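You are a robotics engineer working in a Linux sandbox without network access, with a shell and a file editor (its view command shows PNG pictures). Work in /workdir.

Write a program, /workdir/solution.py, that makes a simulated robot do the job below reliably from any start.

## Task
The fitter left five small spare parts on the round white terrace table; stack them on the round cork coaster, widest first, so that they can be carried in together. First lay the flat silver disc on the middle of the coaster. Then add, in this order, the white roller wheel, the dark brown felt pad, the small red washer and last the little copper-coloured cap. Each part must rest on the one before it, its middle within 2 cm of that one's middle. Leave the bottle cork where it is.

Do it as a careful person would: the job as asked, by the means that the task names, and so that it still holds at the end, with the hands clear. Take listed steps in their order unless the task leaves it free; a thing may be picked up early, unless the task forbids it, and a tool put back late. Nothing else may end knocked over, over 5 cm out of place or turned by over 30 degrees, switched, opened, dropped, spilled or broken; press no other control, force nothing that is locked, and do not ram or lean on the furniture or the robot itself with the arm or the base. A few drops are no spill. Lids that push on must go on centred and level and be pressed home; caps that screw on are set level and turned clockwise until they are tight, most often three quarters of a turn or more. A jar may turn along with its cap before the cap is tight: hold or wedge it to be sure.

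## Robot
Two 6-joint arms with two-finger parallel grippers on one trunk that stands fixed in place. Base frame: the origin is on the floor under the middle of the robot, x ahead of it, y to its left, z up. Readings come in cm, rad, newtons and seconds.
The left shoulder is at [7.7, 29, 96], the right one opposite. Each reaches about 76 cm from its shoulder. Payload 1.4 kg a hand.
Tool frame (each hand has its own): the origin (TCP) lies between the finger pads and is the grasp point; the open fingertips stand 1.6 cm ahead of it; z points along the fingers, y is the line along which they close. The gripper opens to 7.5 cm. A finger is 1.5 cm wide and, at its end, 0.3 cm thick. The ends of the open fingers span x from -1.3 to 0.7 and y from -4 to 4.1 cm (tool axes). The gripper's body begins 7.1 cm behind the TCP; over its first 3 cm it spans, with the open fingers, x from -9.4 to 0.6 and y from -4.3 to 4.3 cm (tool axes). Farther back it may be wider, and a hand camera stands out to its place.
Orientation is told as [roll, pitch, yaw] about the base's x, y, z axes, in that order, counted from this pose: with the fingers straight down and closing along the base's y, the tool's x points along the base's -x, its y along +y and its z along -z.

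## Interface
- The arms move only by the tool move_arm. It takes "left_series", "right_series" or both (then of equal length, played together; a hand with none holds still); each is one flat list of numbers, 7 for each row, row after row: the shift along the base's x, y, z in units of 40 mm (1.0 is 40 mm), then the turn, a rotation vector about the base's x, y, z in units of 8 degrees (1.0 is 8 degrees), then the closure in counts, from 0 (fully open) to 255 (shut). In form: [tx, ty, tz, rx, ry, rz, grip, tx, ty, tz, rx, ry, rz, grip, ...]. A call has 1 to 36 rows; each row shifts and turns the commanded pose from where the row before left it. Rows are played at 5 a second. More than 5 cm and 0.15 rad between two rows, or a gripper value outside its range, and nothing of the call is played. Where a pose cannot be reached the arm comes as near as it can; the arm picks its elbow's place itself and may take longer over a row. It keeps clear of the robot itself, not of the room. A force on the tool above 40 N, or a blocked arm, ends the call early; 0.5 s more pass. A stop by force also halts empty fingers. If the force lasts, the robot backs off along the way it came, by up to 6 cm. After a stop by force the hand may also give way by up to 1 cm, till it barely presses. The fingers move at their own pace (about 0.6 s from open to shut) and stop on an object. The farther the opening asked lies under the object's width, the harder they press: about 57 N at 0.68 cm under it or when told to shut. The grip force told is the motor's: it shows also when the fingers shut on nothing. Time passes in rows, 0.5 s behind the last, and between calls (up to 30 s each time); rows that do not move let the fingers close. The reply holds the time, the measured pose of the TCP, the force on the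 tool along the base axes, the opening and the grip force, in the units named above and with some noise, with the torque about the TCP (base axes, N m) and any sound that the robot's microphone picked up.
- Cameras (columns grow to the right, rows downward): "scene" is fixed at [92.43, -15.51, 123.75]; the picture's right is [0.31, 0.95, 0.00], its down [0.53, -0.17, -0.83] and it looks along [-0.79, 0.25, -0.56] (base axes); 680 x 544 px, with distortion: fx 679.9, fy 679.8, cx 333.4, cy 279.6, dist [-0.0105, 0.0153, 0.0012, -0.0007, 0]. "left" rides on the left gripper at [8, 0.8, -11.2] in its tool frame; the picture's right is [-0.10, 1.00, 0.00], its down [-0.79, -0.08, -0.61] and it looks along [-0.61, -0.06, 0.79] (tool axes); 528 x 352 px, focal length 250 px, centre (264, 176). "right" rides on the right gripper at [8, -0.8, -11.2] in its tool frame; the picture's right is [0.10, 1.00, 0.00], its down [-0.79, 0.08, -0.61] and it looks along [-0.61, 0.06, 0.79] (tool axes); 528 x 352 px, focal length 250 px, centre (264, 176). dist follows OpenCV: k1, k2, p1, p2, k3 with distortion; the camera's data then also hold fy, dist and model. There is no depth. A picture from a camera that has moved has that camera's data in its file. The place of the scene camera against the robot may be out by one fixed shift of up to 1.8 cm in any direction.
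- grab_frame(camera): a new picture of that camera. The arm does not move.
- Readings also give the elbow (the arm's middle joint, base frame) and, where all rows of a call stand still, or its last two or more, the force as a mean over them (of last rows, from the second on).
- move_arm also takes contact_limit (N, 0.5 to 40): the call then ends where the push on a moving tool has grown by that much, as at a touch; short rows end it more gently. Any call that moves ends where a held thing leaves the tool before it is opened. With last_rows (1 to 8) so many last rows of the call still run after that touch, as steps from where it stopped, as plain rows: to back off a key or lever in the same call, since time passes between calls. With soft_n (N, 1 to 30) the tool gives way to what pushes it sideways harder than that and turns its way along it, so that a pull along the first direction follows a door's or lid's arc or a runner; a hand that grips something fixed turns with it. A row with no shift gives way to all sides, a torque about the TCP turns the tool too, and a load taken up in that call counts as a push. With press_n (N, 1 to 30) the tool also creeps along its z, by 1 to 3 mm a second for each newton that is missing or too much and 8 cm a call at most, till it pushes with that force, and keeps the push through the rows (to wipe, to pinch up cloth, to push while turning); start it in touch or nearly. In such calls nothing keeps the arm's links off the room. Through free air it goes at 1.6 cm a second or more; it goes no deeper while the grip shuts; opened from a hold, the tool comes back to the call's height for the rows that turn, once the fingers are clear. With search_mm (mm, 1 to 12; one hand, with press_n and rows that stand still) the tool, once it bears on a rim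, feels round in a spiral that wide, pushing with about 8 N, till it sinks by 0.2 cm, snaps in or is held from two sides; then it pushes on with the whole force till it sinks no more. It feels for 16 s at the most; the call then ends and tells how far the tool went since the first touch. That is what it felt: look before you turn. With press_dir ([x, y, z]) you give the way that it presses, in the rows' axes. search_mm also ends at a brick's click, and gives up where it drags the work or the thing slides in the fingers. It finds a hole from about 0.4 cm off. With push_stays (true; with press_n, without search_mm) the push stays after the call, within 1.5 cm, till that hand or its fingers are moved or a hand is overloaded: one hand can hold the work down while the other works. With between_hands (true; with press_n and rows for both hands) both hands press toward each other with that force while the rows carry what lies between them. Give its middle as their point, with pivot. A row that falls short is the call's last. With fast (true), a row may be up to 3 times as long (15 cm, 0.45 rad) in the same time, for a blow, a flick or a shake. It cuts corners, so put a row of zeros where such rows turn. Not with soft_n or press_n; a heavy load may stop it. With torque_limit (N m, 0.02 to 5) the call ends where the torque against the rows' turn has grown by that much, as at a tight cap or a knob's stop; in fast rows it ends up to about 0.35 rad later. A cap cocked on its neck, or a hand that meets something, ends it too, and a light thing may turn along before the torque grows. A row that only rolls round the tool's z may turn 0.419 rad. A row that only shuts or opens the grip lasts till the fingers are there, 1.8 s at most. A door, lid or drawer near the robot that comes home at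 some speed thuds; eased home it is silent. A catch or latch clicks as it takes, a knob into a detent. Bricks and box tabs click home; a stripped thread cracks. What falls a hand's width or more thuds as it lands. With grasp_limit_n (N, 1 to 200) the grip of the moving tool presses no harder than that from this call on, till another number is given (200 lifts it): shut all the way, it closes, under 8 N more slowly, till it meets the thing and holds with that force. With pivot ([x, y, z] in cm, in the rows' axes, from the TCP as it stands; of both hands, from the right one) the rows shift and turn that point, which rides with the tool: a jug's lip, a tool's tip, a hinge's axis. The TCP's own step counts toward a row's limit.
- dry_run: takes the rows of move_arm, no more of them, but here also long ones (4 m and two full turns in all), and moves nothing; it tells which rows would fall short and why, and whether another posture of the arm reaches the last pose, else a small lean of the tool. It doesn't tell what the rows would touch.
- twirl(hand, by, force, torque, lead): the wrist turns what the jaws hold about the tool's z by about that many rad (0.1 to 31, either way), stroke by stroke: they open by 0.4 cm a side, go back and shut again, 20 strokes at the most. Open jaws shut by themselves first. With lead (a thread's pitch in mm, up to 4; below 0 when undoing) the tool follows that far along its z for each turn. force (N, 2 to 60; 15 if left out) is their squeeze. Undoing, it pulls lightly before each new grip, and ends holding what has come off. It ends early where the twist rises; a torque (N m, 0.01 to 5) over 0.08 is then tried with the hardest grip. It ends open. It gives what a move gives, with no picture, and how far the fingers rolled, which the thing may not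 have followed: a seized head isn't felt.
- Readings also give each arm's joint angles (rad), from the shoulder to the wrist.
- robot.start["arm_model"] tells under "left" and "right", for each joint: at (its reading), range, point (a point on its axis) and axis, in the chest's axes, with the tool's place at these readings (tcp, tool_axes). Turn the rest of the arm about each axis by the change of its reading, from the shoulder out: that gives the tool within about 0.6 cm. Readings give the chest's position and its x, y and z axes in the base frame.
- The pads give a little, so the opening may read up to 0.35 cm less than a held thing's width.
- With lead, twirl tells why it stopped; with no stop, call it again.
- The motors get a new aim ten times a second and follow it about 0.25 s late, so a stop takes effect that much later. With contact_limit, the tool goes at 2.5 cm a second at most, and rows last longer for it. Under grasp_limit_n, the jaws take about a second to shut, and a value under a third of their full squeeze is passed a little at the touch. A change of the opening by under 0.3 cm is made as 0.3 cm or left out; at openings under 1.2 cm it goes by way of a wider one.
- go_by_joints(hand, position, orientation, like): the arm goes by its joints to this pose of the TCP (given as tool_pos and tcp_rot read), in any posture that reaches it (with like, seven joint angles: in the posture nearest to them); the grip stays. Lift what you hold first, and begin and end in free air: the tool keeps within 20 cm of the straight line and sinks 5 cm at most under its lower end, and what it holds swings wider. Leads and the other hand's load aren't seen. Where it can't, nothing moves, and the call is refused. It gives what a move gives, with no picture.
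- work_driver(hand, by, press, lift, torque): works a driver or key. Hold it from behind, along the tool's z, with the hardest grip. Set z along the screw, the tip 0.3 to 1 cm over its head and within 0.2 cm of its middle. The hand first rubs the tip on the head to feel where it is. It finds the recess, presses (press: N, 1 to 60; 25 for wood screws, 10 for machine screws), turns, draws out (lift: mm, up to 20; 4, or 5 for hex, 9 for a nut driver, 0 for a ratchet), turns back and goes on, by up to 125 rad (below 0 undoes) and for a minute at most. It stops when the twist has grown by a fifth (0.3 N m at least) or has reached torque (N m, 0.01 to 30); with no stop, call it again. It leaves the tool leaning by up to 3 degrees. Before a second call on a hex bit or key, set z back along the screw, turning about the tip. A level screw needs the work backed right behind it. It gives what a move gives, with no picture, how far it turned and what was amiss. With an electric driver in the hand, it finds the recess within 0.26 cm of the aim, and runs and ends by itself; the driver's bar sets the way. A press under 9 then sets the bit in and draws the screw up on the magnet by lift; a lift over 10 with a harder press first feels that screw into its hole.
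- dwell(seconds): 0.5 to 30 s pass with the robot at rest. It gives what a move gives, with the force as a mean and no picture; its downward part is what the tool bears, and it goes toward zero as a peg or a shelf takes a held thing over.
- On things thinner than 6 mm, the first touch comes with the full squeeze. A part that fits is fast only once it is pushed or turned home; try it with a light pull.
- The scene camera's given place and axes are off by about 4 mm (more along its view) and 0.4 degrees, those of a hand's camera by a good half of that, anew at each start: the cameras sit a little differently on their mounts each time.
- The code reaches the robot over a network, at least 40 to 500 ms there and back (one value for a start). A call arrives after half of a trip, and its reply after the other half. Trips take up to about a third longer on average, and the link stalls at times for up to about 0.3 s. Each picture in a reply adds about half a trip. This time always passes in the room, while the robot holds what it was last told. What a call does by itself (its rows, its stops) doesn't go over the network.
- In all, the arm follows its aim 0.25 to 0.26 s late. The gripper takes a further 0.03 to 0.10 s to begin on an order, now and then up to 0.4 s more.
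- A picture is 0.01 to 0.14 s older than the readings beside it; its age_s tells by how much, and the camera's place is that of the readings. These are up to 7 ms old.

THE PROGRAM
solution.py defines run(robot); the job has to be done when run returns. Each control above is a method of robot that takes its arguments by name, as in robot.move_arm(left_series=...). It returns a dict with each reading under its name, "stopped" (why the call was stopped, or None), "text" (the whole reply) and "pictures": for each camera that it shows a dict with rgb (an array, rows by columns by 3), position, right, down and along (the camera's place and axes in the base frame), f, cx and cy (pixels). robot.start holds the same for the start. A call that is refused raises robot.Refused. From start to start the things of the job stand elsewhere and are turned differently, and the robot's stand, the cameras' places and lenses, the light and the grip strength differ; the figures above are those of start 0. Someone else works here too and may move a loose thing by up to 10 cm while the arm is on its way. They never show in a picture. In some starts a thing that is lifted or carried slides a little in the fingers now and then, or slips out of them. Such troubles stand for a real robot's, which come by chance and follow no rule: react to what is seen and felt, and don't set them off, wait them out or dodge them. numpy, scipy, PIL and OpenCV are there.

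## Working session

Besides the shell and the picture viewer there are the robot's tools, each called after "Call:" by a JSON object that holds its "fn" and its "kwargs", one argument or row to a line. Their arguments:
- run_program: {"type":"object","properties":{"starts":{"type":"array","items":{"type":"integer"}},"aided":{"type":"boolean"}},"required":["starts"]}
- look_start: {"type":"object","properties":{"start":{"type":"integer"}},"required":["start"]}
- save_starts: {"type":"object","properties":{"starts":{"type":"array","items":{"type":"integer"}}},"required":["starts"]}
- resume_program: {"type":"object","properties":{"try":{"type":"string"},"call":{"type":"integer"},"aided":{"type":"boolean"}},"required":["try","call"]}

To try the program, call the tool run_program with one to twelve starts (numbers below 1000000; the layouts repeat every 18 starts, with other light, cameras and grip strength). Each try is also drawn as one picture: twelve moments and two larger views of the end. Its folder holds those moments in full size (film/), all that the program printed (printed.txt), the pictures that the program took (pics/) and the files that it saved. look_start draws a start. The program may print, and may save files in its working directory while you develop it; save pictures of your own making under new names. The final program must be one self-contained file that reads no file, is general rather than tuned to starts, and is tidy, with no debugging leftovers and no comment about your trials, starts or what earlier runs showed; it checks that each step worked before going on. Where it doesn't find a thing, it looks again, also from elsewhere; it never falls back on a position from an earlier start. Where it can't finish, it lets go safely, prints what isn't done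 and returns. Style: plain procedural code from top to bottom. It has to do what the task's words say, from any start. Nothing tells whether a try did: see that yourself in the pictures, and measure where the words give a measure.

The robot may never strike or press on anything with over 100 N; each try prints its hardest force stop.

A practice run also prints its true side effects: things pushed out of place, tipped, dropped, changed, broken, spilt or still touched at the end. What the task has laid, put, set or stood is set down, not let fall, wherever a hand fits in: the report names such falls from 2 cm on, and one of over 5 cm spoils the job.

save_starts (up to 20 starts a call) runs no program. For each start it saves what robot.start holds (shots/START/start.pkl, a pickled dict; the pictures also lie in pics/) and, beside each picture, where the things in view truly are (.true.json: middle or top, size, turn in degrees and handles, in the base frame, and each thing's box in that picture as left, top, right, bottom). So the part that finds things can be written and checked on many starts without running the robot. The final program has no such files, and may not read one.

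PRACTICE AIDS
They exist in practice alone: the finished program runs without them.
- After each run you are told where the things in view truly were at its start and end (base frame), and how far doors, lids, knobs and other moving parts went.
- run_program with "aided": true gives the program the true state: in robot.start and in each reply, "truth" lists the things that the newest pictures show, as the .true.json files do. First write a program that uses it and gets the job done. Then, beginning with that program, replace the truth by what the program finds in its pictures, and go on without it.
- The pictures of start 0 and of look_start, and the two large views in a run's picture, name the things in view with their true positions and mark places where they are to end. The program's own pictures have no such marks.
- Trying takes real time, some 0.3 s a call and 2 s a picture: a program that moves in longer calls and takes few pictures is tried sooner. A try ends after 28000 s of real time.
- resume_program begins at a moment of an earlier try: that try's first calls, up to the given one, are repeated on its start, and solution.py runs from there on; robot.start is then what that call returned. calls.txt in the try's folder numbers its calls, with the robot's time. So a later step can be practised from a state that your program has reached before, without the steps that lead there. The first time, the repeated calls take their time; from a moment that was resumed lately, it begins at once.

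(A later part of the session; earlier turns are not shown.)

View /workdir/pics/m.png

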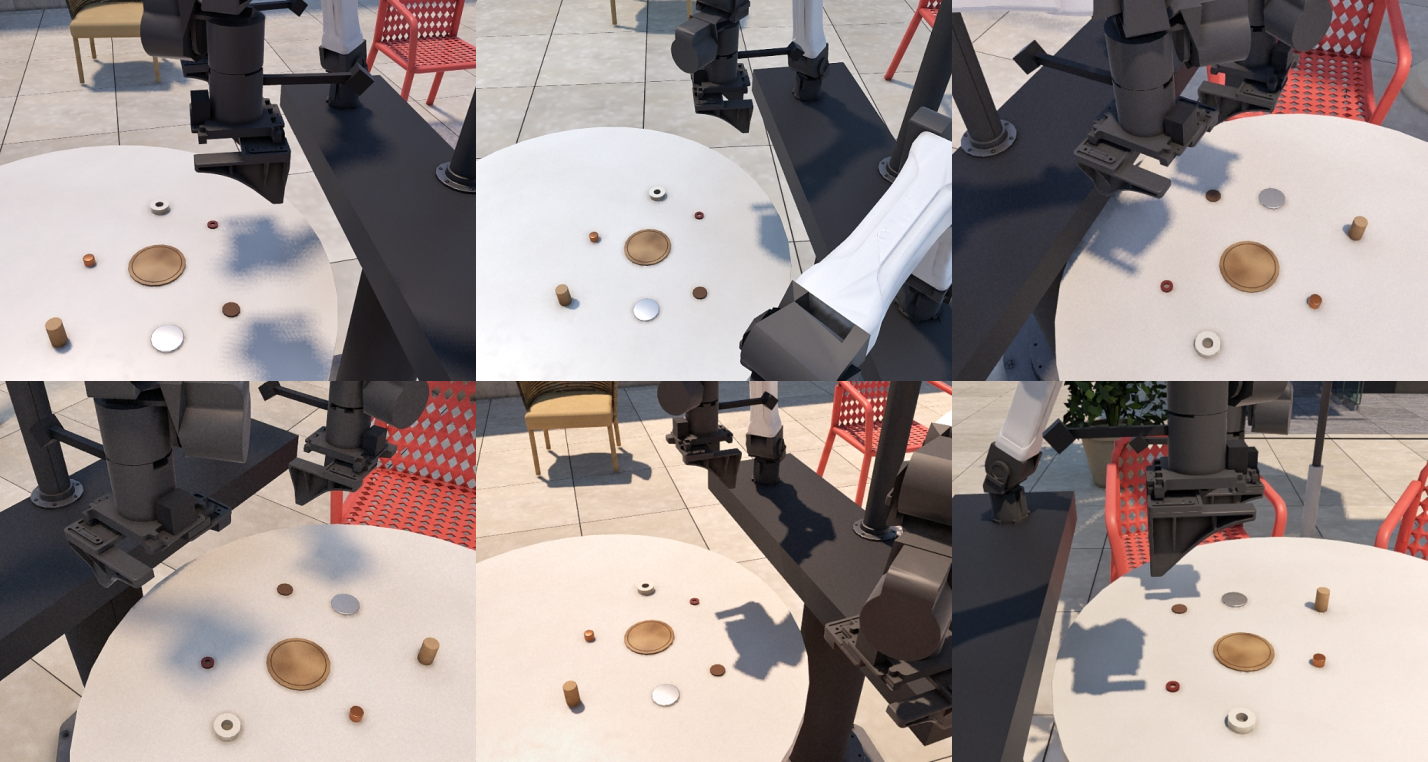

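```bash
cd /workdir && cat dev/build.sh && wc -l src/*.py && cat src/p0_head.py src/p1_filter.py src/p2_vision.py
```

```text
#!/bin/sh
cd /workdir
if [ "$1" = final ]; then cat src/p*.py > solution.py; else cat src/p*.py dev/wrap.py > solution.py; [ -n "$1" ] && echo "_FAULTS = $1" >> solution.py; fi
python3 -c "exec(compile(open('solution.py').read(),'solution.py','exec'))" && wc -l solution.py
  127 src/p0_head.py
  157 src/p1_filter.py
  199 src/p2_vision.py
  156 src/p3_track.py
  128 src/p4_motion.py
   92 src/p5_plan.py
  278 src/p6_job.py
 1137 total
"""Stack five small round parts on the cork coaster, widest first.

The things are upright cylinders of known size, found by their outlines and colours.  One Kalman
filter holds their places together with the errors of the cameras and of the arms' readings, so
that every picture also tells where the fingertips truly are.  Lengths are in cm, angles in rad.
"""
import cv2
import numpy as np
from scipy.spatial.transform import Rotation

# Radius, height and radius of the hole.
SHAPES = {
    'coaster': (4.77, 0.4, 0.0),
    'cork': (1.1, 4.0, 0.0),
    'roller': (1.77, 1.2, 0.74),
    'pad': (1.35, 0.36, 0.0),
    'cap': (0.89, 1.4, 0.0),
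    'washer': (0.98, 0.38, 0.4),
    'disc': (2.34, 0.4, 0.0),
}
BEVEL = 0.06
# Least and most of a thing's red over green, green over blue and brightness, as log ratios to the table's.
COLOURS = {
    'coaster': ([0.06, 0.07, -1.2], [0.40, 0.50, 0.2]),
    'cork': ([-0.03, -0.03, -1.9], [0.33, 0.45, 0.2]),
    'roller': ([-0.12, -0.12, -0.35], [0.15, 0.18, 0.7]),
    'pad': ([0.10, -0.10, -1.9], [0.50, 0.40, -0.3]),
    'cap': ([0.22, 0.14, -1.8], [0.70, 0.65, 0.1]),
    'washer': ([0.30, -0.30, -2.0], [1.20, 0.25, -0.4]),
    'disc': ([-0.30, -0.35, -1.3], [0.10, 0.12, 0.5]),
}
ORDER = ['disc', 'roller', 'pad', 'washer', 'cap']

USUAL_TABLE_HEIGHT = 74.0  # a first guess, which the pictures correct
SEARCH_RADIUS = 31.0       # round the coaster
TRAVEL_HEIGHT = 8.0        # of an empty hand over the table
TRAVEL_RADIUS = 22.0       # by which a travelling hand keeps off its arm's foot
GRIP_FORCE = 12            # N
MOST_MISFIT = 30           # chi square beyond which a picture's worst sighting is left out
MOST_LAG = 1.5             # a tool that stays this far over its command rests on something
MOST_OFF_CENTRE = 0.8      # a part that lies farther off the one under it is laid again
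ATTEMPTS = 20

HANDS = ('left', 'right')
OTHER_HAND = {'left': 'right', 'right': 'left'}
JOINTS = [0, 1, 3, 4, 5, 6]  # the readings that belong to moving joints
UP = np.array([0.0, 0.0, 1.0])
FINGERS_DOWN = np.diag([-1.0, 1.0, -1.0])
FULL_OPENING = 7.5
SHOULDER_SLACK = 0.016       # the turn of its command that the shoulder's friction swallows
# Place and rotation vector of each hand's camera in its tool frame.
MOUNTS = {'left': ([7.98, 0.70, -11.21], [-0.4962, -0.5475, 1.6016]),
          'right': ([7.98, -0.78, -11.21], [-0.5333, -0.4838, 1.4153])}
# Corners of a finger in the tool frame, with y counted outward from its gripping face.
FINGERTIP = [0.65, 0, 1.6]
FINGER = [FINGERTIP, [0.65, 0.2, 1.6], [0, 0, 1.6], [-5.5, 0, -5.5], [0.65, 0, -6.2], [0.65, 2.4, -6.2]]
# Balls (x, y, z, radius) that stand for a finger's lower end and for the hand's camera.
FINGER_BALLS = [[0.5, 0.1, 1.3, 0.3], [0.0, 0.1, 1.3, 0.3], [-1.3, 0.2, -0.3, 0.3],
                [0.5, 0.6, -0.3, 0.3], [-2.8, 0.4, -2.3, 0.3], [0.5, 1.1, -2.3, 0.3]]
CAMERA_BALL = [8.6, 0.0, -12.0, 2.3]
# Balls round the open hand, which the robot keeps off the beam that its arms stand on.
HAND_BALLS = [[0.0, 6.0, -3.0, 3.3], [0.0, -6.0, -3.0, 3.3], CAMERA_BALL]
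BEAM_FRONT, BEAM_TOP = 14.2, 85.7


class Setback(Exception):
    """A step did not work."""


def turn(vector):
    return Rotation.from_rotvec(vector).as_matrix()


def turn_vector(matrix):
    return Rotation.from_matrix(matrix).as_rotvec()


def orientation(angles):
    """The tool's axes for a roll, pitch and yaw."""
    return Rotation.from_euler('xyz', angles).as_matrix() @ FINGERS_DOWN


def length(vector):
    return float(np.linalg.norm(vector))


# ---------------------------------------------------------------- arm geometry

def make_arm(start, hand):
    """An arm's geometry in the base frame, and what it was last told."""
    model = start['arm_model'][hand]
    chest = np.array(start['chest position'])
    axes = np.array(model['axis'])[JOINTS]
    return {'grip': 0.0, 'parked': False,
            'command': (np.array(start[hand + '_tool_pos']), orientation(start[hand + '_tcp_rot'])),
            'at': np.array(model['at'])[JOINTS],
            'range': np.array(model['range'])[JOINTS],
            'points': np.array(model['point'])[JOINTS] + chest,
            'axes': axes / np.linalg.norm(axes, axis=1, keepdims=True),
            'tcp': np.array(model['tcp']) + chest,
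            'tool': Rotation.from_matrix(np.array(model['tool_axes']).T).as_matrix(),
            'mount': (np.array(MOUNTS[hand][0]), turn(MOUNTS[hand][1]))}


def forward(arm, joints):
    """The tool's place and axes at these joint angles, and each joint's point and axis."""
    rot, shift, points, axes = np.eye(3), np.zeros(3), [], []
    for point, axis, step in zip(arm['points'], arm['axes'], turn(arm['axes'] * (joints - arm['at'])[:, None])):
        points.append(rot @ point + shift)
        axes.append(rot @ axis)
        shift = shift + rot @ (point - step @ point)
        rot = rot @ step
    return rot @ arm['tcp'] + shift, rot @ arm['tool'], np.array(points), np.array(axes)


def inverse(arm, pos, rot):
    """The joint angles for a tool pose, and whether they reach it."""
    joints = arm['at'].copy()
    for _ in range(25):
        now, now_rot, points, axes = forward(arm, joints)
        miss = np.r_[pos - now, turn_vector(rot @ now_rot.T)]
        if np.abs(miss).max() < 1e-4:
            return joints, bool(np.all((joints > arm['range'][:, 0] + 0.1) & (joints < arm['range'][:, 1] - 0.1)))
        step = np.linalg.lstsq(np.vstack([np.cross(axes, now - points).T, axes.T]), miss, rcond=None)[0]
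        joints = joints + step * min(1.0, 0.3 / np.abs(step).max())
        joints[2] = max(joints[2], 0.4)
    return joints, False


# ---------------------------------------------------------------- the filter

def make_world(start):
    """All that the program knows, with nothing found yet.

    The filter's state x holds the table's height, the scene camera's error, each arm's errors (see
    error_map), a jitter that is new in every picture, and each thing's place over the table.
    """
    arm_spread = np.r_[[0.4] * 3, [0.06] * 3, [0.006] * 6, [0.01] * 3, [0.3] * 3, [0.004] * 2]
    spreads = {'table': [3.0], 'scene': [1.0] * 3 + [0.007] * 3, 'left': arm_spread, 'right': arm_spread,
               'jitter': [0.04] * 3 + [0.002] * 3, **{name: [10.0] * 3 for name in SHAPES}}
    ends = np.cumsum([len(s) for s in spreads.values()])
    slots = {name: slice(end - len(s), end) for (name, s), end in zip(spreads.items(), ends)}
    x = np.zeros(ends[-1])
    x[slots['table']] = USUAL_TABLE_HEIGHT
    return {'x': x, 'cov': np.diag(np.concatenate(list(spreads.values())) ** 2), 'slots': slots,
            'spreads': spreads, 'known': [], 'stack': ['coaster'], 'held': None, 'tried': [],
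            'arms': {hand: make_arm(start, hand) for hand in HANDS}}


def reset(world, name, value, spread):
    """Give one part of the state a new value that is tied to nothing else."""
    slot = world['slots'][name]
    world['x'][slot] = value
    world['cov'][slot, :] = world['cov'][:, slot] = 0
    world['cov'][slot, slot] = np.eye(slot.stop - slot.start) * np.square(spread)


def loosen(world, name, spreads):
    """Add doubt to the first numbers of one part of the state."""
    first = world['slots'][name].start + np.arange(len(spreads))
    world['cov'][first, first] += np.square(spreads)


def loosen_stack(world, spread):
    """Allow that any part of the stack has slid on the one under it, with those over it riding along."""
    for level in range(1, len(world['stack'])):
        for axis in (0, 1):
            riders = [world['slots'][name].start + axis for name in world['stack'][level:]]
            world['cov'][np.ix_(riders, riders)] += spread ** 2


def remember(world, name, place, spread):
    """Note a thing's place anew; its level over the table is known far better than where on that level it is."""
    level = 0.0 if name == 'coaster' else place[2] - table_height(world)
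    reset(world, name, [*place[:2], level], [spread, spread, 0.02])
    if name not in world['known']:
        world['known'].append(name)


def forget(world, name):
    if name in world['known']:
        world['known'].remove(name)


def table_height(world):
    return world['x'][world['slots']['table']][0]


def foot(world, name):
    """The middle of a thing's underside."""
    return world['x'][world['slots'][name]] + table_height(world) * UP


def top_of(world, name):
    return foot(world, name) + SHAPES[name][1] * UP


def off_centre(world, name, below):
    """How far a part lies off the middle of another's top; endless if it is not at that height."""
    miss = foot(world, name) - top_of(world, below)
    return length(miss[:2]) if abs(miss[2]) < 0.25 else np.inf


def covered(world, name):
    return any(off_centre(world, other, name) < SHAPES[name][0] for other in world['known'])


def on_stack(world, place):
    """Whether a place is higher than the coaster's top."""
    return place[2] > table_height(world) + SHAPES['coaster'][1] + 0.2


def error_map(world, hand, pos, rot, joints):
    """The matrix that takes the state to the error (shift and turn, tool axes) of a reading.

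    The error is made of a fixed part at the tool, an offset in each joint, sag under gravity in
    the three pitch joints, and a shift and lean of the arm's foot.
    """
    _, _, points, axes = forward(world['arms'][hand], joints)
    by_joint = np.vstack([np.cross(axes, pos - points).T, axes.T])
    loads = np.sum(np.cross((pos + points[3]) / 2 - points, -UP) * axes, axis=1) / 40
    leans = np.vstack([np.cross(np.eye(3)[:2], pos - points[0]).T, np.eye(3)[:, :2]])
    in_base = np.hstack([by_joint, (by_joint * loads)[:, 1:4], np.eye(6)[:, :3], leans])
    rows = np.zeros((6, len(world['x'])))
    rows[:, world['slots'][hand]] = np.hstack([np.eye(6), np.kron(np.eye(2), rot.T) @ in_base])
    rows[:, world['slots']['jitter']] = np.eye(6)
    return rows


def corrected(world, pos, rot, rows):
    error = rows @ world['x']
    return pos + rot @ error[:3], rot @ turn(error[3:])


def aim_view(world, view):
    """Set the view's camera to where the filter now has it."""
    pos, rot = corrected(world, *view['frame'], view['rows'])
    view['pivot'], view['eye'], view['axes'] = pos, pos + rot @ view['mount'][0], rot @ view['mount'][1]


def shift_slopes(world, view, name, points, directions):
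    """How the state moves a thing's points against the camera, along one direction for each."""
    rot = view['frame'][1]
    half_turned = rot @ turn(view['rows'][3:] @ world['x'] / 2)
    slopes = -np.c_[directions @ rot, np.cross(points - view['pivot'], directions) @ half_turned] @ view['rows']
    slopes[:, world['slots'][name]] += directions
    slopes[:, world['slots']['table']] += directions[:, 2:]
    return slopes


def edge_terms(world, view, name, edges):
    """A thing's edge points as measurements: misses (pixels) and their slopes to the state."""
    offsets, pixels, normals = edges
    points = foot(world, name) + offsets
    seen = (points - view['eye']) @ view['axes']
    flat = normals * view['focal'] / seen[:, 2:]
    directions = np.c_[flat, -np.sum(flat * seen[:, :2], axis=1) / seen[:, 2]] @ view['axes'].T
    misses = np.sum((pixels - project(view, points)) * normals, axis=1)
    return misses, shift_slopes(world, view, name, points, directions)


def absorb(world, view, prior, sightings):
    """Set the filter to a prior state updated with the things' edge points; returns how badly they fit it.

    One thing's points share a small shift and a swelling by blur; a point that strays from the rest counts less.
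    """
    before, known = prior[0], np.linalg.inv(prior[1])
    world['x'] = before
    for _ in range(6):
        aim_view(world, view)
        info, pull = known.copy(), known @ (before - world['x'])
        cost = (before - world['x']) @ pull
        for name, edges in sightings.items():
            misses, slopes = edge_terms(world, view, name, edges)
            shared = np.c_[0.3 * edges[2], np.full(len(misses), 0.6)] * (2 if name == 'disc' else 1)
            stray = misses - shared @ np.linalg.lstsq(shared, misses, rcond=None)[0]
            weights = np.linalg.inv(np.diag(0.4 + 1.5 * stray ** 2) + shared @ shared.T)
            info += slopes.T @ weights @ slopes
            pull += slopes.T @ weights @ misses
            cost += misses @ weights @ misses - np.sum(stray ** 2 / (0.4 + 1.5 * stray ** 2))
        world['x'] = world['x'] + np.linalg.solve(info, pull)
    world['cov'] = np.linalg.inv(info)
    aim_view(world, view)
    return cost


# ---------------------------------------------------------------- pictures

def edge_field(gx, gy):
    """Each pixel's edge direction as a vector at twice its angle: long on a sharp edge, short on a soft shadow."""
    doubled = np.dstack([(gx * gx - gy * gy).mean(2), (2 * gx * gy).mean(2)])
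    power = np.linalg.norm(doubled, axis=2) + 1e-12
    sharp = cv2.morphologyEx(np.sqrt(power), cv2.MORPH_TOPHAT, cv2.getStructuringElement(cv2.MORPH_ELLIPSE, (7, 7)))
    return doubled * (sharp ** 2 / (sharp ** 2 + 0.005 ** 2) / power)[..., None]


def make_view(world, camera, picture):
    """A picture's camera, the pixels that the gripper leaves free, and its edges outside the glare."""
    rgb = picture['rgb']
    focal = np.array([picture['f'], picture.get('fy', picture['f'])])
    centre = np.array([picture['cx'], picture['cy']]) - 0.5
    if picture.get('dist') is not None:
        lens = np.array([[focal[0], 0, centre[0]], [0, focal[1], centre[1]], [0, 0, 1]])
        rgb = cv2.undistort(rgb, lens, np.array(picture['dist'], float))
    shade = cv2.GaussianBlur(np.log(rgb.astype(np.float32) + 60), (0, 0), 0.7)
    gx, gy = cv2.Scharr(shade, -1, 1, 0, scale=1 / 32), cv2.Scharr(shade, -1, 0, 1, scale=1 / 32)
    view = {'camera': camera, 'rgb': rgb, 'gx': gx, 'gy': gy, 'focal': focal, 'centre': centre}
    eye = np.array(picture['position'], float)
    axes = Rotation.from_matrix(np.array([picture['right'], picture['down'], picture['along']]).T).as_matrix()
    free = np.zeros(rgb.shape[:2], np.float32)
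    free[3:-3, 3:-3] = 1
    if camera == 'scene':
        rows = np.zeros((6, len(world['x'])))
        rows[:, world['slots']['scene']] = np.eye(6)
        view.update(frame=(eye, axes), mount=(np.zeros(3), np.eye(3)), rows=rows)
    else:
        arm = world['arms'][camera]
        rot = axes @ arm['mount'][1].T
        pos = eye - rot @ arm['mount'][0]
        posture_change = length(arm['joints'] - arm.get('pictured_joints', arm['joints']))
        loosen(world, camera, np.sqrt(posture_change) * np.repeat([0.12, 0.004], 3))
        arm.update(pos=pos, rot=rot, pictured_joints=arm['joints'])
        view.update(frame=(pos, rot), mount=arm['mount'], rows=error_map(world, camera, pos, rot, arm['joints']))
        free[gripper_mask(view, arm)] = 0
    telling = free * (cv2.erode(rgb.min(2), np.ones((5, 5), np.uint8)) < 246)
    view.update(free=free, edge=np.dstack([edge_field(gx, gy) * telling[..., None], telling]))
    reset(world, 'jitter', 0.0, world['spreads']['jitter'])
    aim_view(world, view)
    return view


def gripper_mask(view, arm):
    """The pixels of a hand's picture that show its own fingers and body."""
    own = dict(view, eye=arm['mount'][0] - arm.get('tip_shift', 0), axes=arm['mount'][1])
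    mask = np.zeros(view['rgb'].shape[:2], np.uint8)
    for side in (-1, 1):
        corners = (np.array(FINGER) + [0, arm['opening'] / 2, 0]) * [1, side, 1]
        cv2.fillConvexPoly(mask, cv2.convexHull(np.round(project(own, corners)).astype(np.int32)), 1)
    mask[255:, 60:470] = 1
    grow = 5 if 'tip_shift' in arm else 15
    return cv2.dilate(mask, np.ones((grow, grow), np.uint8)) > 0


def project(view, points):
    seen = (points - view['eye']) @ view['axes']
    return seen[..., :2] / np.maximum(seen[..., 2:], 0.01) * view['focal'] + view['centre']


def pixels_per_cm(view, place):
    return view['focal'][0] / length(place - view['eye'])


def sample(image, pixels):
    """The image's values at any array of pixel places; zero outside it."""
    flat = np.clip(pixels, -99, 9999).astype(np.float32).reshape(-1, 2)
    padded = np.vstack([flat, np.zeros((-len(flat) % 2048, 2), np.float32)]).reshape(-1, 2048, 2)
    values = cv2.remap(image, padded, None, cv2.INTER_LINEAR).reshape((-1,) + image.shape[2:])
    return values[:len(flat)].reshape(pixels.shape[:-1] + image.shape[2:])


def outline(view, name, place):
    """Points on the edges that a thing standing here shows (from its foot), and their normals in the picture."""
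    radius, height, hole = SHAPES[name]
    to_eye = view['eye'] - place
    facing = np.arctan2(to_eye[1], to_eye[0])
    near = np.arccos(radius / max(radius, length(to_eye[:2])))
    count = 80 if name == 'coaster' else 40
    angles = (np.arange(count) + 0.5) / count * 2 * np.pi - np.pi
    front = np.abs(angles) < near
    arcs = [(radius, height - BEVEL, angles[~front]), (radius, BEVEL / 2, angles[front])]
    if height > 1:
        arcs.append((radius, height - BEVEL, angles[front][::2]))
    if hole:
        arcs.append((hole, height - BEVEL, angles[::2]))
    points, tangents = [], []
    for ring, z, arc in arcs:
        c, s = np.cos(arc + facing), np.sin(arc + facing)
        points.append(np.c_[ring * c, ring * s, z + 0 * c])
        tangents.append(np.c_[-s, c, 0 * c] * (-1 if ring == hole else 1))
    for side in (-1, 1) if height > 1 and near > 0.3 else ():
        z = np.arange(0.25, height, 0.25)
        at = facing + side * near
        points.append(np.c_[0 * z + radius * np.cos(at), 0 * z + radius * np.sin(at), z])
        tangents.append(np.tile(side * UP, (len(z), 1)))
    points, tangents = np.vstack(points), np.vstack(tangents)
    along = project(view, place + points + 0.01 * tangents) - project(view, place + points)
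    along /= np.linalg.norm(along, axis=1, keepdims=True) + 1e-12
    return points, np.c_[-along[:, 1], along[:, 0]]


def hidden(view, points, blockers):
    """Which points lie behind one of the blockers, each a (name, place of its foot)."""
    behind = np.zeros(len(points), bool)
    rays = view['eye'] - points
    for name, place in blockers:
        radius, height, _ = SHAPES[name]
        low = np.maximum((place[2] - points[:, 2]) / rays[:, 2], 0)
        high = (place[2] + height - points[:, 2]) / rays[:, 2]
        to_axis = place[:2] - points[:, :2]
        nearest = np.sum(to_axis * rays[:, :2], axis=1) / np.sum(rays[:, :2] ** 2, axis=1)
        nearest = np.minimum(np.maximum(nearest, low), high)
        gap = np.linalg.norm(to_axis - nearest[:, None] * rays[:, :2], axis=1)
        behind |= (high > 1e-4) & (gap < radius + 0.12)
    return behind


def agreement(view, pixels, normals):
    """How well the picture's edges run across the normals (-1 to 1), and whether the pixels are free."""
    edge = sample(view['edge'], pixels)
    nx, ny = normals[..., 0], normals[..., 1]
    return edge[..., 0] * (nx * nx - ny * ny) + edge[..., 1] * 2 * nx * ny, edge[..., 2]


def best_fit(view, name, middle, reach, lifts=(0.0,), blockers=()):
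    """The score and place of the outline's best fit in a square round the middle, also a little higher and lower."""
    depth = (middle - view['eye']) @ view['axes'][:, 2]
    if depth < 5 or np.abs(project(view, middle) - view['centre']).max() > 400:
        return 0.0, middle
    points, normals = outline(view, name, middle)
    whole = len(points)
    shown = ~hidden(view, middle + points, blockers)
    points, normals = points[shown], normals[shown]
    if len(points) < 0.45 * whole:
        return 0.0, middle
    best = middle
    for half, step in ((reach, 1.4), (1.5 * depth / view['focal'][0], 0.4)):
        ticks = np.linspace(-half, half, 2 * int(half * view['focal'][0] / depth / step + 1) + 1)
        grid = np.stack(np.meshgrid(ticks, ticks, [0.0]), axis=-1).reshape(-1, 3)
        towards_eye = (view['eye'] - middle) / (view['eye'] - middle)[2]
        places = np.vstack([best + grid + lift * towards_eye for lift in lifts])
        fits, free = agreement(view, project(view, places[:, None] + points), normals)
        scores = fits.sum(1) / np.maximum(free.sum(1), 0.6 * len(points))
        best, lifts = places[scores.argmax()], (0.0,)
    return float(scores.max()), best


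def find_edges(view, name, place, blockers=()):
    """The picture's edges along a thing's outline as (offsets from the foot, pixels, normals); None if too few."""
    points, normals = outline(view, name, place)
    pixels = project(view, place + points)
    steps = np.arange(-2.25, 2.3, 0.25)
    lines = pixels[:, None] + steps[:, None] * normals[:, None]
    across = sample(view['gx'], lines) * normals[:, None, :1] + sample(view['gy'], lines) * normals[:, None, 1:]
    strength = cv2.GaussianBlur(np.linalg.norm(across, axis=2), (7, 1), 1.3)
    peak = strength.argmax(1)
    pixels = pixels + steps[peak, None] * normals
    fits, free = agreement(view, pixels, normals)
    good = (peak > 0) & (peak < len(steps) - 1) & (fits > 0.25) & (free > 0.99)
    good &= ~hidden(view, place + points, blockers)
    return (points[good], pixels[good], normals[good]) if good.sum() >= 12 else None


def ring_colour(view, middle, radii):
    """The median colour on level circles round the middle."""
    angles = np.linspace(0, 2 * np.pi, 24, endpoint=False)
    points = middle + np.array(radii)[:, None, None] * np.c_[np.cos(angles), np.sin(angles), 0 * angles]
    pixels = project(view, points.reshape(-1, 3))
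    free = sample(view['free'], pixels) > 0.99
    return np.median(sample(view['rgb'], pixels[free]), axis=0) if free.sum() > 4 else np.zeros(3)


def measure_fingertips(arm, view):
    """Find the open fingertips' shift against the camera, as dark tips on the brightest ground seen behind them."""
    arm['backdrop'] = np.maximum(arm.get('backdrop', 0), view['rgb'].max(2).astype(np.float32))
    own = dict(view, eye=arm['mount'][0], axes=arm['mount'][1])
    misses, slopes = [np.zeros(3)], [3 * np.eye(3)]
    for side in (-1, 1):
        tip = np.array([0.63, side * (arm['opening'] / 2 + 0.16), 1.45])
        expected = project(own, tip)
        offsets = np.stack(np.meshgrid(np.arange(-16, 16, 0.25), np.arange(-14, 20, 0.25)), axis=-1)
        patch = sample(arm['backdrop'], expected + offsets)
        finger, ground = np.percentile(patch[-8:], 10), np.percentile(patch, 70)
        for _ in range(2):
            labels = cv2.connectedComponents((patch < (finger + ground) / 2).astype(np.uint8))[1]
            dark = offsets[labels == labels[-1, patch[-1].argmin()]]
            end = dark[dark[:, 1] < dark[:, 1].min() + 3]
            found = end.mean(0) - [0, 1.65]
            ground = np.median(sample(arm['backdrop'], expected + found + [[-3, -3], [0, -3.5], [3, -3]]))
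        if ground < finger + 40 or not 3 < np.ptp(end[:, 0]) < 10 or found[1] < -13:
            return
        misses.append(found)
        slopes.append((project(own, tip + 0.01 * np.eye(3)) - expected).T / 0.01)
    arm['tip_shift'] = np.linalg.lstsq(np.vstack(slopes), np.concatenate(misses), rcond=None)[0]
```

```bash
cd /workdir && cat src/p3_track.py src/p4_motion.py
```

```text
# ---------------------------------------------------------------- finding and following the things

def others(world, name):
    """Everything else that is known, as (name, place of its foot)."""
    things = [(other, foot(world, other)) for other in world['known'] if other != name]
    if world['held'] and world['held']['name'] != name:
        things.append((world['held']['name'], held_place(world, world['held'])))
    return things


def doubt(world, view, name):
    """How unsure a thing's place is in this view: across its level, and in height."""
    place = foot(world, name)
    slopes = shift_slopes(world, view, name, np.tile(place, (3, 1)), np.eye(3))
    slopes[:2] -= np.outer((view['eye'] - place)[:2] / (view['eye'] - place)[2], slopes[2])
    cov = slopes @ world['cov'] @ slopes.T
    return np.sqrt(np.linalg.eigvalsh(cov[:2, :2])[-1]), np.sqrt(cov[2, 2])


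def trial_lifts(view, name, place, spread):
    """Heights to try, so close that the outline changes by about a pixel from one to the next."""
    step = 1.2 * max(view['eye'][2] - place[2], 1.0) / pixels_per_cm(view, place) / SHAPES[name][0]
    count = min(int(2 * spread / step + 0.5), 4)
    return np.arange(-count, count + 1) * step


def in_plain_view(world, view, name):
    place = foot(world, name)
    points = place + outline(view, name, place)[0]
    free = sample(view['free'], project(view, points)) * ~hidden(view, points, others(world, name))
    return free.mean() > 0.8 and pixels_per_cm(view, place) > 6


def sight(world, view, name):
    """The edge points of a known thing near where it should be, or None if it does not show there."""
    across, upward = doubt(world, view, name)
    expected, blockers = foot(world, name), others(world, name)
    lifts = trial_lifts(view, name, expected, upward)
    score, place = best_fit(view, name, expected, min(3 * across + 0.3, 4.0), lifts, blockers)
    return find_edges(view, name, place, blockers) if score > least_score(world, name, expected) else None


def track(world, view):
    """Update the filter with the known things that show where they should; returns their names."""
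    prior = world['x'], world['cov']
    for _ in range(2):
        sightings = {name: sight(world, view, name) for name in world['known']}
        sightings = {name: edges for name, edges in sightings.items() if edges}
        while absorb(world, view, prior, sightings) > MOST_MISFIT:
            fewer = [{name: edges for name, edges in sightings.items() if name != left_out} for left_out in sightings]
            sightings = min(fewer, key=lambda rest: absorb(world, view, prior, rest))
    return set(sightings)


def least_score(world, name, place):
    """The score that a fit needs.  The stack's many rims pass for half of any outline; pale parts have faint ones."""
    if name == 'roller' and name in world['stack'] and covered(world, name):
        return 1.0
    expected = name in world['known'] and length(place - foot(world, name)) < 1.5
    if name in ORDER[1:] and place[2] > table_height(world) + 0.2:
        return 0.48 if expected and not on_stack(world, place) else 0.64
    return 0.42 if name == 'roller' or (name == 'disc' and expected) else 0.55


def resting_place(world, view, place):
    """Where along this line of sight a part would lie: on the stack, on the coaster or on the table."""
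    per_height = (view['eye'] - place) / (view['eye'] - place)[2]
    for other in reversed(world['stack']):
        there = place + per_height * (top_of(world, other)[2] - place[2])
        if length(there - top_of(world, other)) < SHAPES[other][0]:
            return there
    return place + per_height * (table_height(world) - place[2])


def has_its_colour(world, view, name, place):
    """Whether a fit has the thing's colour, judged against the white table round it."""
    radius, height, hole = SHAPES[name]
    own = ring_colour(view, place + height * UP if hole else place, hole + np.array([0.35, 0.65]) * (radius - hole))
    if name != 'coaster' and length((place - foot(world, 'coaster'))[:2]) < SHAPES['coaster'][0] + radius / 2:
        place, radius = foot(world, 'coaster'), SHAPES['coaster'][0]
    ground = ring_colour(view, place, [radius + 0.6, radius + 1.2])
    ratios = np.log(own + 8) - np.log(ground + 8)
    tint = np.array([ratios[0] - ratios[1], ratios[1] - ratios[2], ratios.mean()])
    on_table = ground.max() > 55 and -0.7 < np.log((ground[0] + 8) / (ground[2] + 8)) < 0.35
    return on_table and np.all(tint > COLOURS[name][0]) and np.all(tint < COLOURS[name][1])


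def earlier_grasps(world, name, place):
    """The grasps that were begun for a part at this place."""
    return [grasp for grasp in world['tried'] if grasp['name'] == name and length(place - grasp['origin']) < 1.5]


def candidates(world, view, name):
    """Fits of a thing anywhere on the table or the stack that the view shows, as (score, name, place)."""
    first = 'coaster' not in world['known']
    middles = [np.array([x, y, table_height(world)]) for x in range(15, 80, 5) for y in range(-45, 50, 5)]
    if not first:
        middles = [middle for middle in middles if length(middle - foot(world, 'coaster')) < SEARCH_RADIUS]
    if name in ORDER:
        middles += [top_of(world, other) for other in world['stack'][1:]]
    found = []
    for middle in middles:
        if pixels_per_cm(view, middle) < 5:
            continue
        score, place = best_fit(view, name, middle, 2.5, trial_lifts(view, name, middle, 2.0 if first else 0.0))
        if score > 0.4 and name != 'coaster':
            score, place = best_fit(view, name, resting_place(world, view, place), 0.3)
        score -= 0.1 * len(earlier_grasps(world, name, place))
        if score > least_score(world, name, place) and has_its_colour(world, view, name, place):
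            found.append((score, name, place))
    return found


def overlaps(view, name, place, other, base):
    """Whether a fit at this place covers, in the picture, another thing that it does not lie on."""
    if base[2] + SHAPES[other][1] < place[2] + 0.1 or 'coaster' in (name, other):
        return False
    return (hidden(view, np.array([place + 0.5 * SHAPES[name][1] * UP]), [(other, base)])[0]
            or hidden(view, np.array([base + 0.5 * SHAPES[other][1] * UP]), [(name, place)])[0])


def discover(world, view, missing, wanted):
    """Search the whole view for the missing things, the best fits first; a weak fit counts only for a wanted one."""
    found = sorted((fit for name in missing for fit in candidates(world, view, name)), key=lambda fit: -fit[0])
    sightings = {}
    for score, name, place in found:
        if name in view['seen'] or score < 0.72 and name not in wanted:
            continue
        edges = find_edges(view, name, place, [(other, foot(world, other)) for other in view['seen']])
        if edges and not any(overlaps(view, name, place, *other) for other in others(world, name)):
            remember(world, name, place, 5.0)
            view['seen'].add(name)
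            sightings[name] = edges
    absorb(world, view, (world['x'], world['cov']), sightings)


def look(robot, world, camera, *wanted):
    """Take a picture and bring the filter up to date; returns the view, which names what was seen."""
    view = make_view(world, camera, robot.grab_frame(camera=camera)['pictures'][camera])
    if camera != 'scene' and world['arms'][camera]['opening'] > FULL_OPENING - 0.1:
        measure_fingertips(world['arms'][camera], view)
    view['seen'] = track(world, view)
    held = world['held'] and world['held']['name']
    missing = [name for name in SHAPES if name not in [*view['seen'], *world['stack'][1:], held]
               and (name in wanted or name not in world['known'] or in_plain_view(world, view, name))]
    if 'coaster' in missing:
        missing.remove('coaster')
        discover(world, view, ['coaster'], wanted)
        for name in world['stack'][1:]:
            if length((foot(world, name) - foot(world, 'coaster'))[:2]) > 2 and name not in view['seen']:
                remember(world, name, np.r_[foot(world, 'coaster')[:2], foot(world, name)[2]], 0.5)
    if 'coaster' in world['known']:
        discover(world, view, missing, wanted)
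    return view


# ---------------------------------------------------------------- moving

def note(world, reply):
    for hand, arm in world['arms'].items():
        arm.update(pos=np.array(reply[hand + '_tool_pos']), rot=orientation(reply[hand + '_tcp_rot']),
                   joints=np.array(reply[hand + '_joint angles'])[JOINTS], opening=reply[hand + '_gripper_width'])


def tool_pose(world, hand):
    """Where the tool truly is."""
    arm = world['arms'][hand]
    pos, rot = corrected(world, arm['pos'], arm['rot'], error_map(world, hand, arm['pos'], arm['rot'], arm['joints']))
    return pos + rot @ arm.get('tip_shift', np.zeros(3)), rot


def reading_for(world, hand, pos, rot):
    """The reading at which the tool truly has this pose."""
    arm = world['arms'][hand]
    read_pos, read_rot = pos, rot
    for _ in range(2):
        error = error_map(world, hand, read_pos, read_rot, inverse(arm, read_pos, read_rot)[0]) @ world['x']
        read_rot = rot @ turn(-error[3:])
        read_pos = pos - rot @ arm.get('tip_shift', np.zeros(3)) - read_rot @ error[:3]
    return read_pos, read_rot


def play(robot, world, hand, steps, **options):
    """Play steps (shift and turn) with the hand's present grip, and let the arm come to rest."""
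    arm = world['arms'][hand]
    steps = [*steps, np.zeros(6)]
    for first in range(0, len(steps), 36):
        rows = [[*step[:3] / 4, *np.degrees(step[3:]) / 8, arm['grip']] for step in steps[first:first + 36]]
        reply = robot.move_arm(**{hand + '_series': np.ravel(rows).tolist()}, **options)
        note(world, reply)
        for step in steps[first:first + 36]:
            arm['command'] = arm['command'][0] + step[:3], turn(step[3:]) @ arm['command'][1]
        shortfall = length(arm['command'][0] - arm['pos']) if 'short by' in reply['text'] else 0.0
        if reply['stopped'] or shortfall:
            arm['command'] = arm['pos'], arm['rot']
        if reply['stopped'] or shortfall > 3:
            raise Setback(reply['stopped'] or f'the {hand} arm does not reach its pose')


def relax(robot, world, hand):
    """Take the command back to where friction holds the arm, so that no joint is about to slip."""
    arm = world['arms'][hand]
    pos, rot = arm['pos'], arm['rot']
    play(robot, world, hand, eased(np.r_[pos - arm['command'][0], turn_vector(rot @ arm['command'][1].T)], 2.0))
    if length(arm['pos'] - pos) > 0.3:
        arm['command'] = arm['pos'], arm['rot']


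def eased(way, pace):
    """A shift and turn as steps of about this pace (cm a row), with a soft start and end."""
    shares = np.linspace(0, 1, int(max(length(way[:3]), length(way[3:]) / 0.03) / pace) + 3)
    return list(np.outer(np.diff(shares ** 2 * (3 - 2 * shares)), way))


def move(robot, world, hand, poses, pace=3.0):
    """Go through these true poses on straight lines."""
    arm = world['arms'][hand]
    pos, rot, steps = arm['pos'], arm['rot'], []
    for pose in poses:
        to_pos, to_rot = reading_for(world, hand, *pose)
        steps += eased(np.r_[to_pos - pos, turn_vector(to_rot @ rot.T)], pace)
        pos, rot = to_pos, to_rot
    play(robot, world, hand, steps)


def lift(robot, world, hand, height):
    """Rise straight up.  The shoulder's friction is taken up first, or the fingertips would start off backward."""
    pos, _, points, axes = forward(world['arms'][hand], world['arms'][hand]['joints'])
    slack = SHOULDER_SLACK * np.r_[np.cross(axes[1], pos - points[1]), axes[1]]
    play(robot, world, hand, [slack * np.sign(slack[2])] + eased(np.r_[height * UP, 0, 0, 0], 1.0))


def set_opening(world, hand, opening):
    """Set the opening that the hand's next rows ask for."""
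    world['arms'][hand]['grip'] = float(np.clip(255 * (1 - opening / FULL_OPENING), 0, 255))


def work_fingers(robot, world, hand, opening, rows, **options):
    """Open or shut the fingers while the arm stands still for so many rows."""
    set_opening(world, hand, opening)
    play(robot, world, hand, [np.zeros(6)] * rows, **options)


def outward(world, hand, place):
    """The level way from the arm's foot to a place."""
    return (place - world['arms'][hand]['points'][0]) * [1, 1, 0]


def bearing(world, hand, place):
    way = outward(world, hand, place)
    return np.arctan2(way[1], way[0])


def leaning(heading, tilt):
    """The tool with its fingers tilted forward, toward the heading, and closing level."""
    return orientation([0, -tilt, heading])


def travel(robot, world, hand, pos, rot):
    """Go to this pose, above everything on the table and round the arm's foot."""
    now, now_rot = tool_pose(world, hand)
    poses = []
    rise = table_height(world) + TRAVEL_HEIGHT - now[2]
    if rise > 0.5:
        now = now + rise * UP
        poses.append((now, now_rot))
    way = outward(world, hand, (now + pos) / 2)
    if length(way) < TRAVEL_RADIUS:
        halfway = (now + pos) / 2 + way * (TRAVEL_RADIUS / length(way) - 1)
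        poses.append((halfway, turn(turn_vector(rot @ now_rot.T) / 2) @ now_rot))
    world['arms'][hand]['parked'] = False
    move(robot, world, hand, [*poses, (pos, rot)])


def park(robot, world, *hands):
    """Take these hands up and to their own sides, out of the way and out of the scene camera's sight of the table."""
    for hand in hands:
        arm = world['arms'][hand]
        if not arm['parked']:
            pos = arm['points'][0] * [1, 1, 0] + [20, 11 if hand == 'left' else -11, 100]
            travel(robot, world, hand, pos, leaning(bearing(world, hand, pos), 0.15))
            arm['parked'] = True
```

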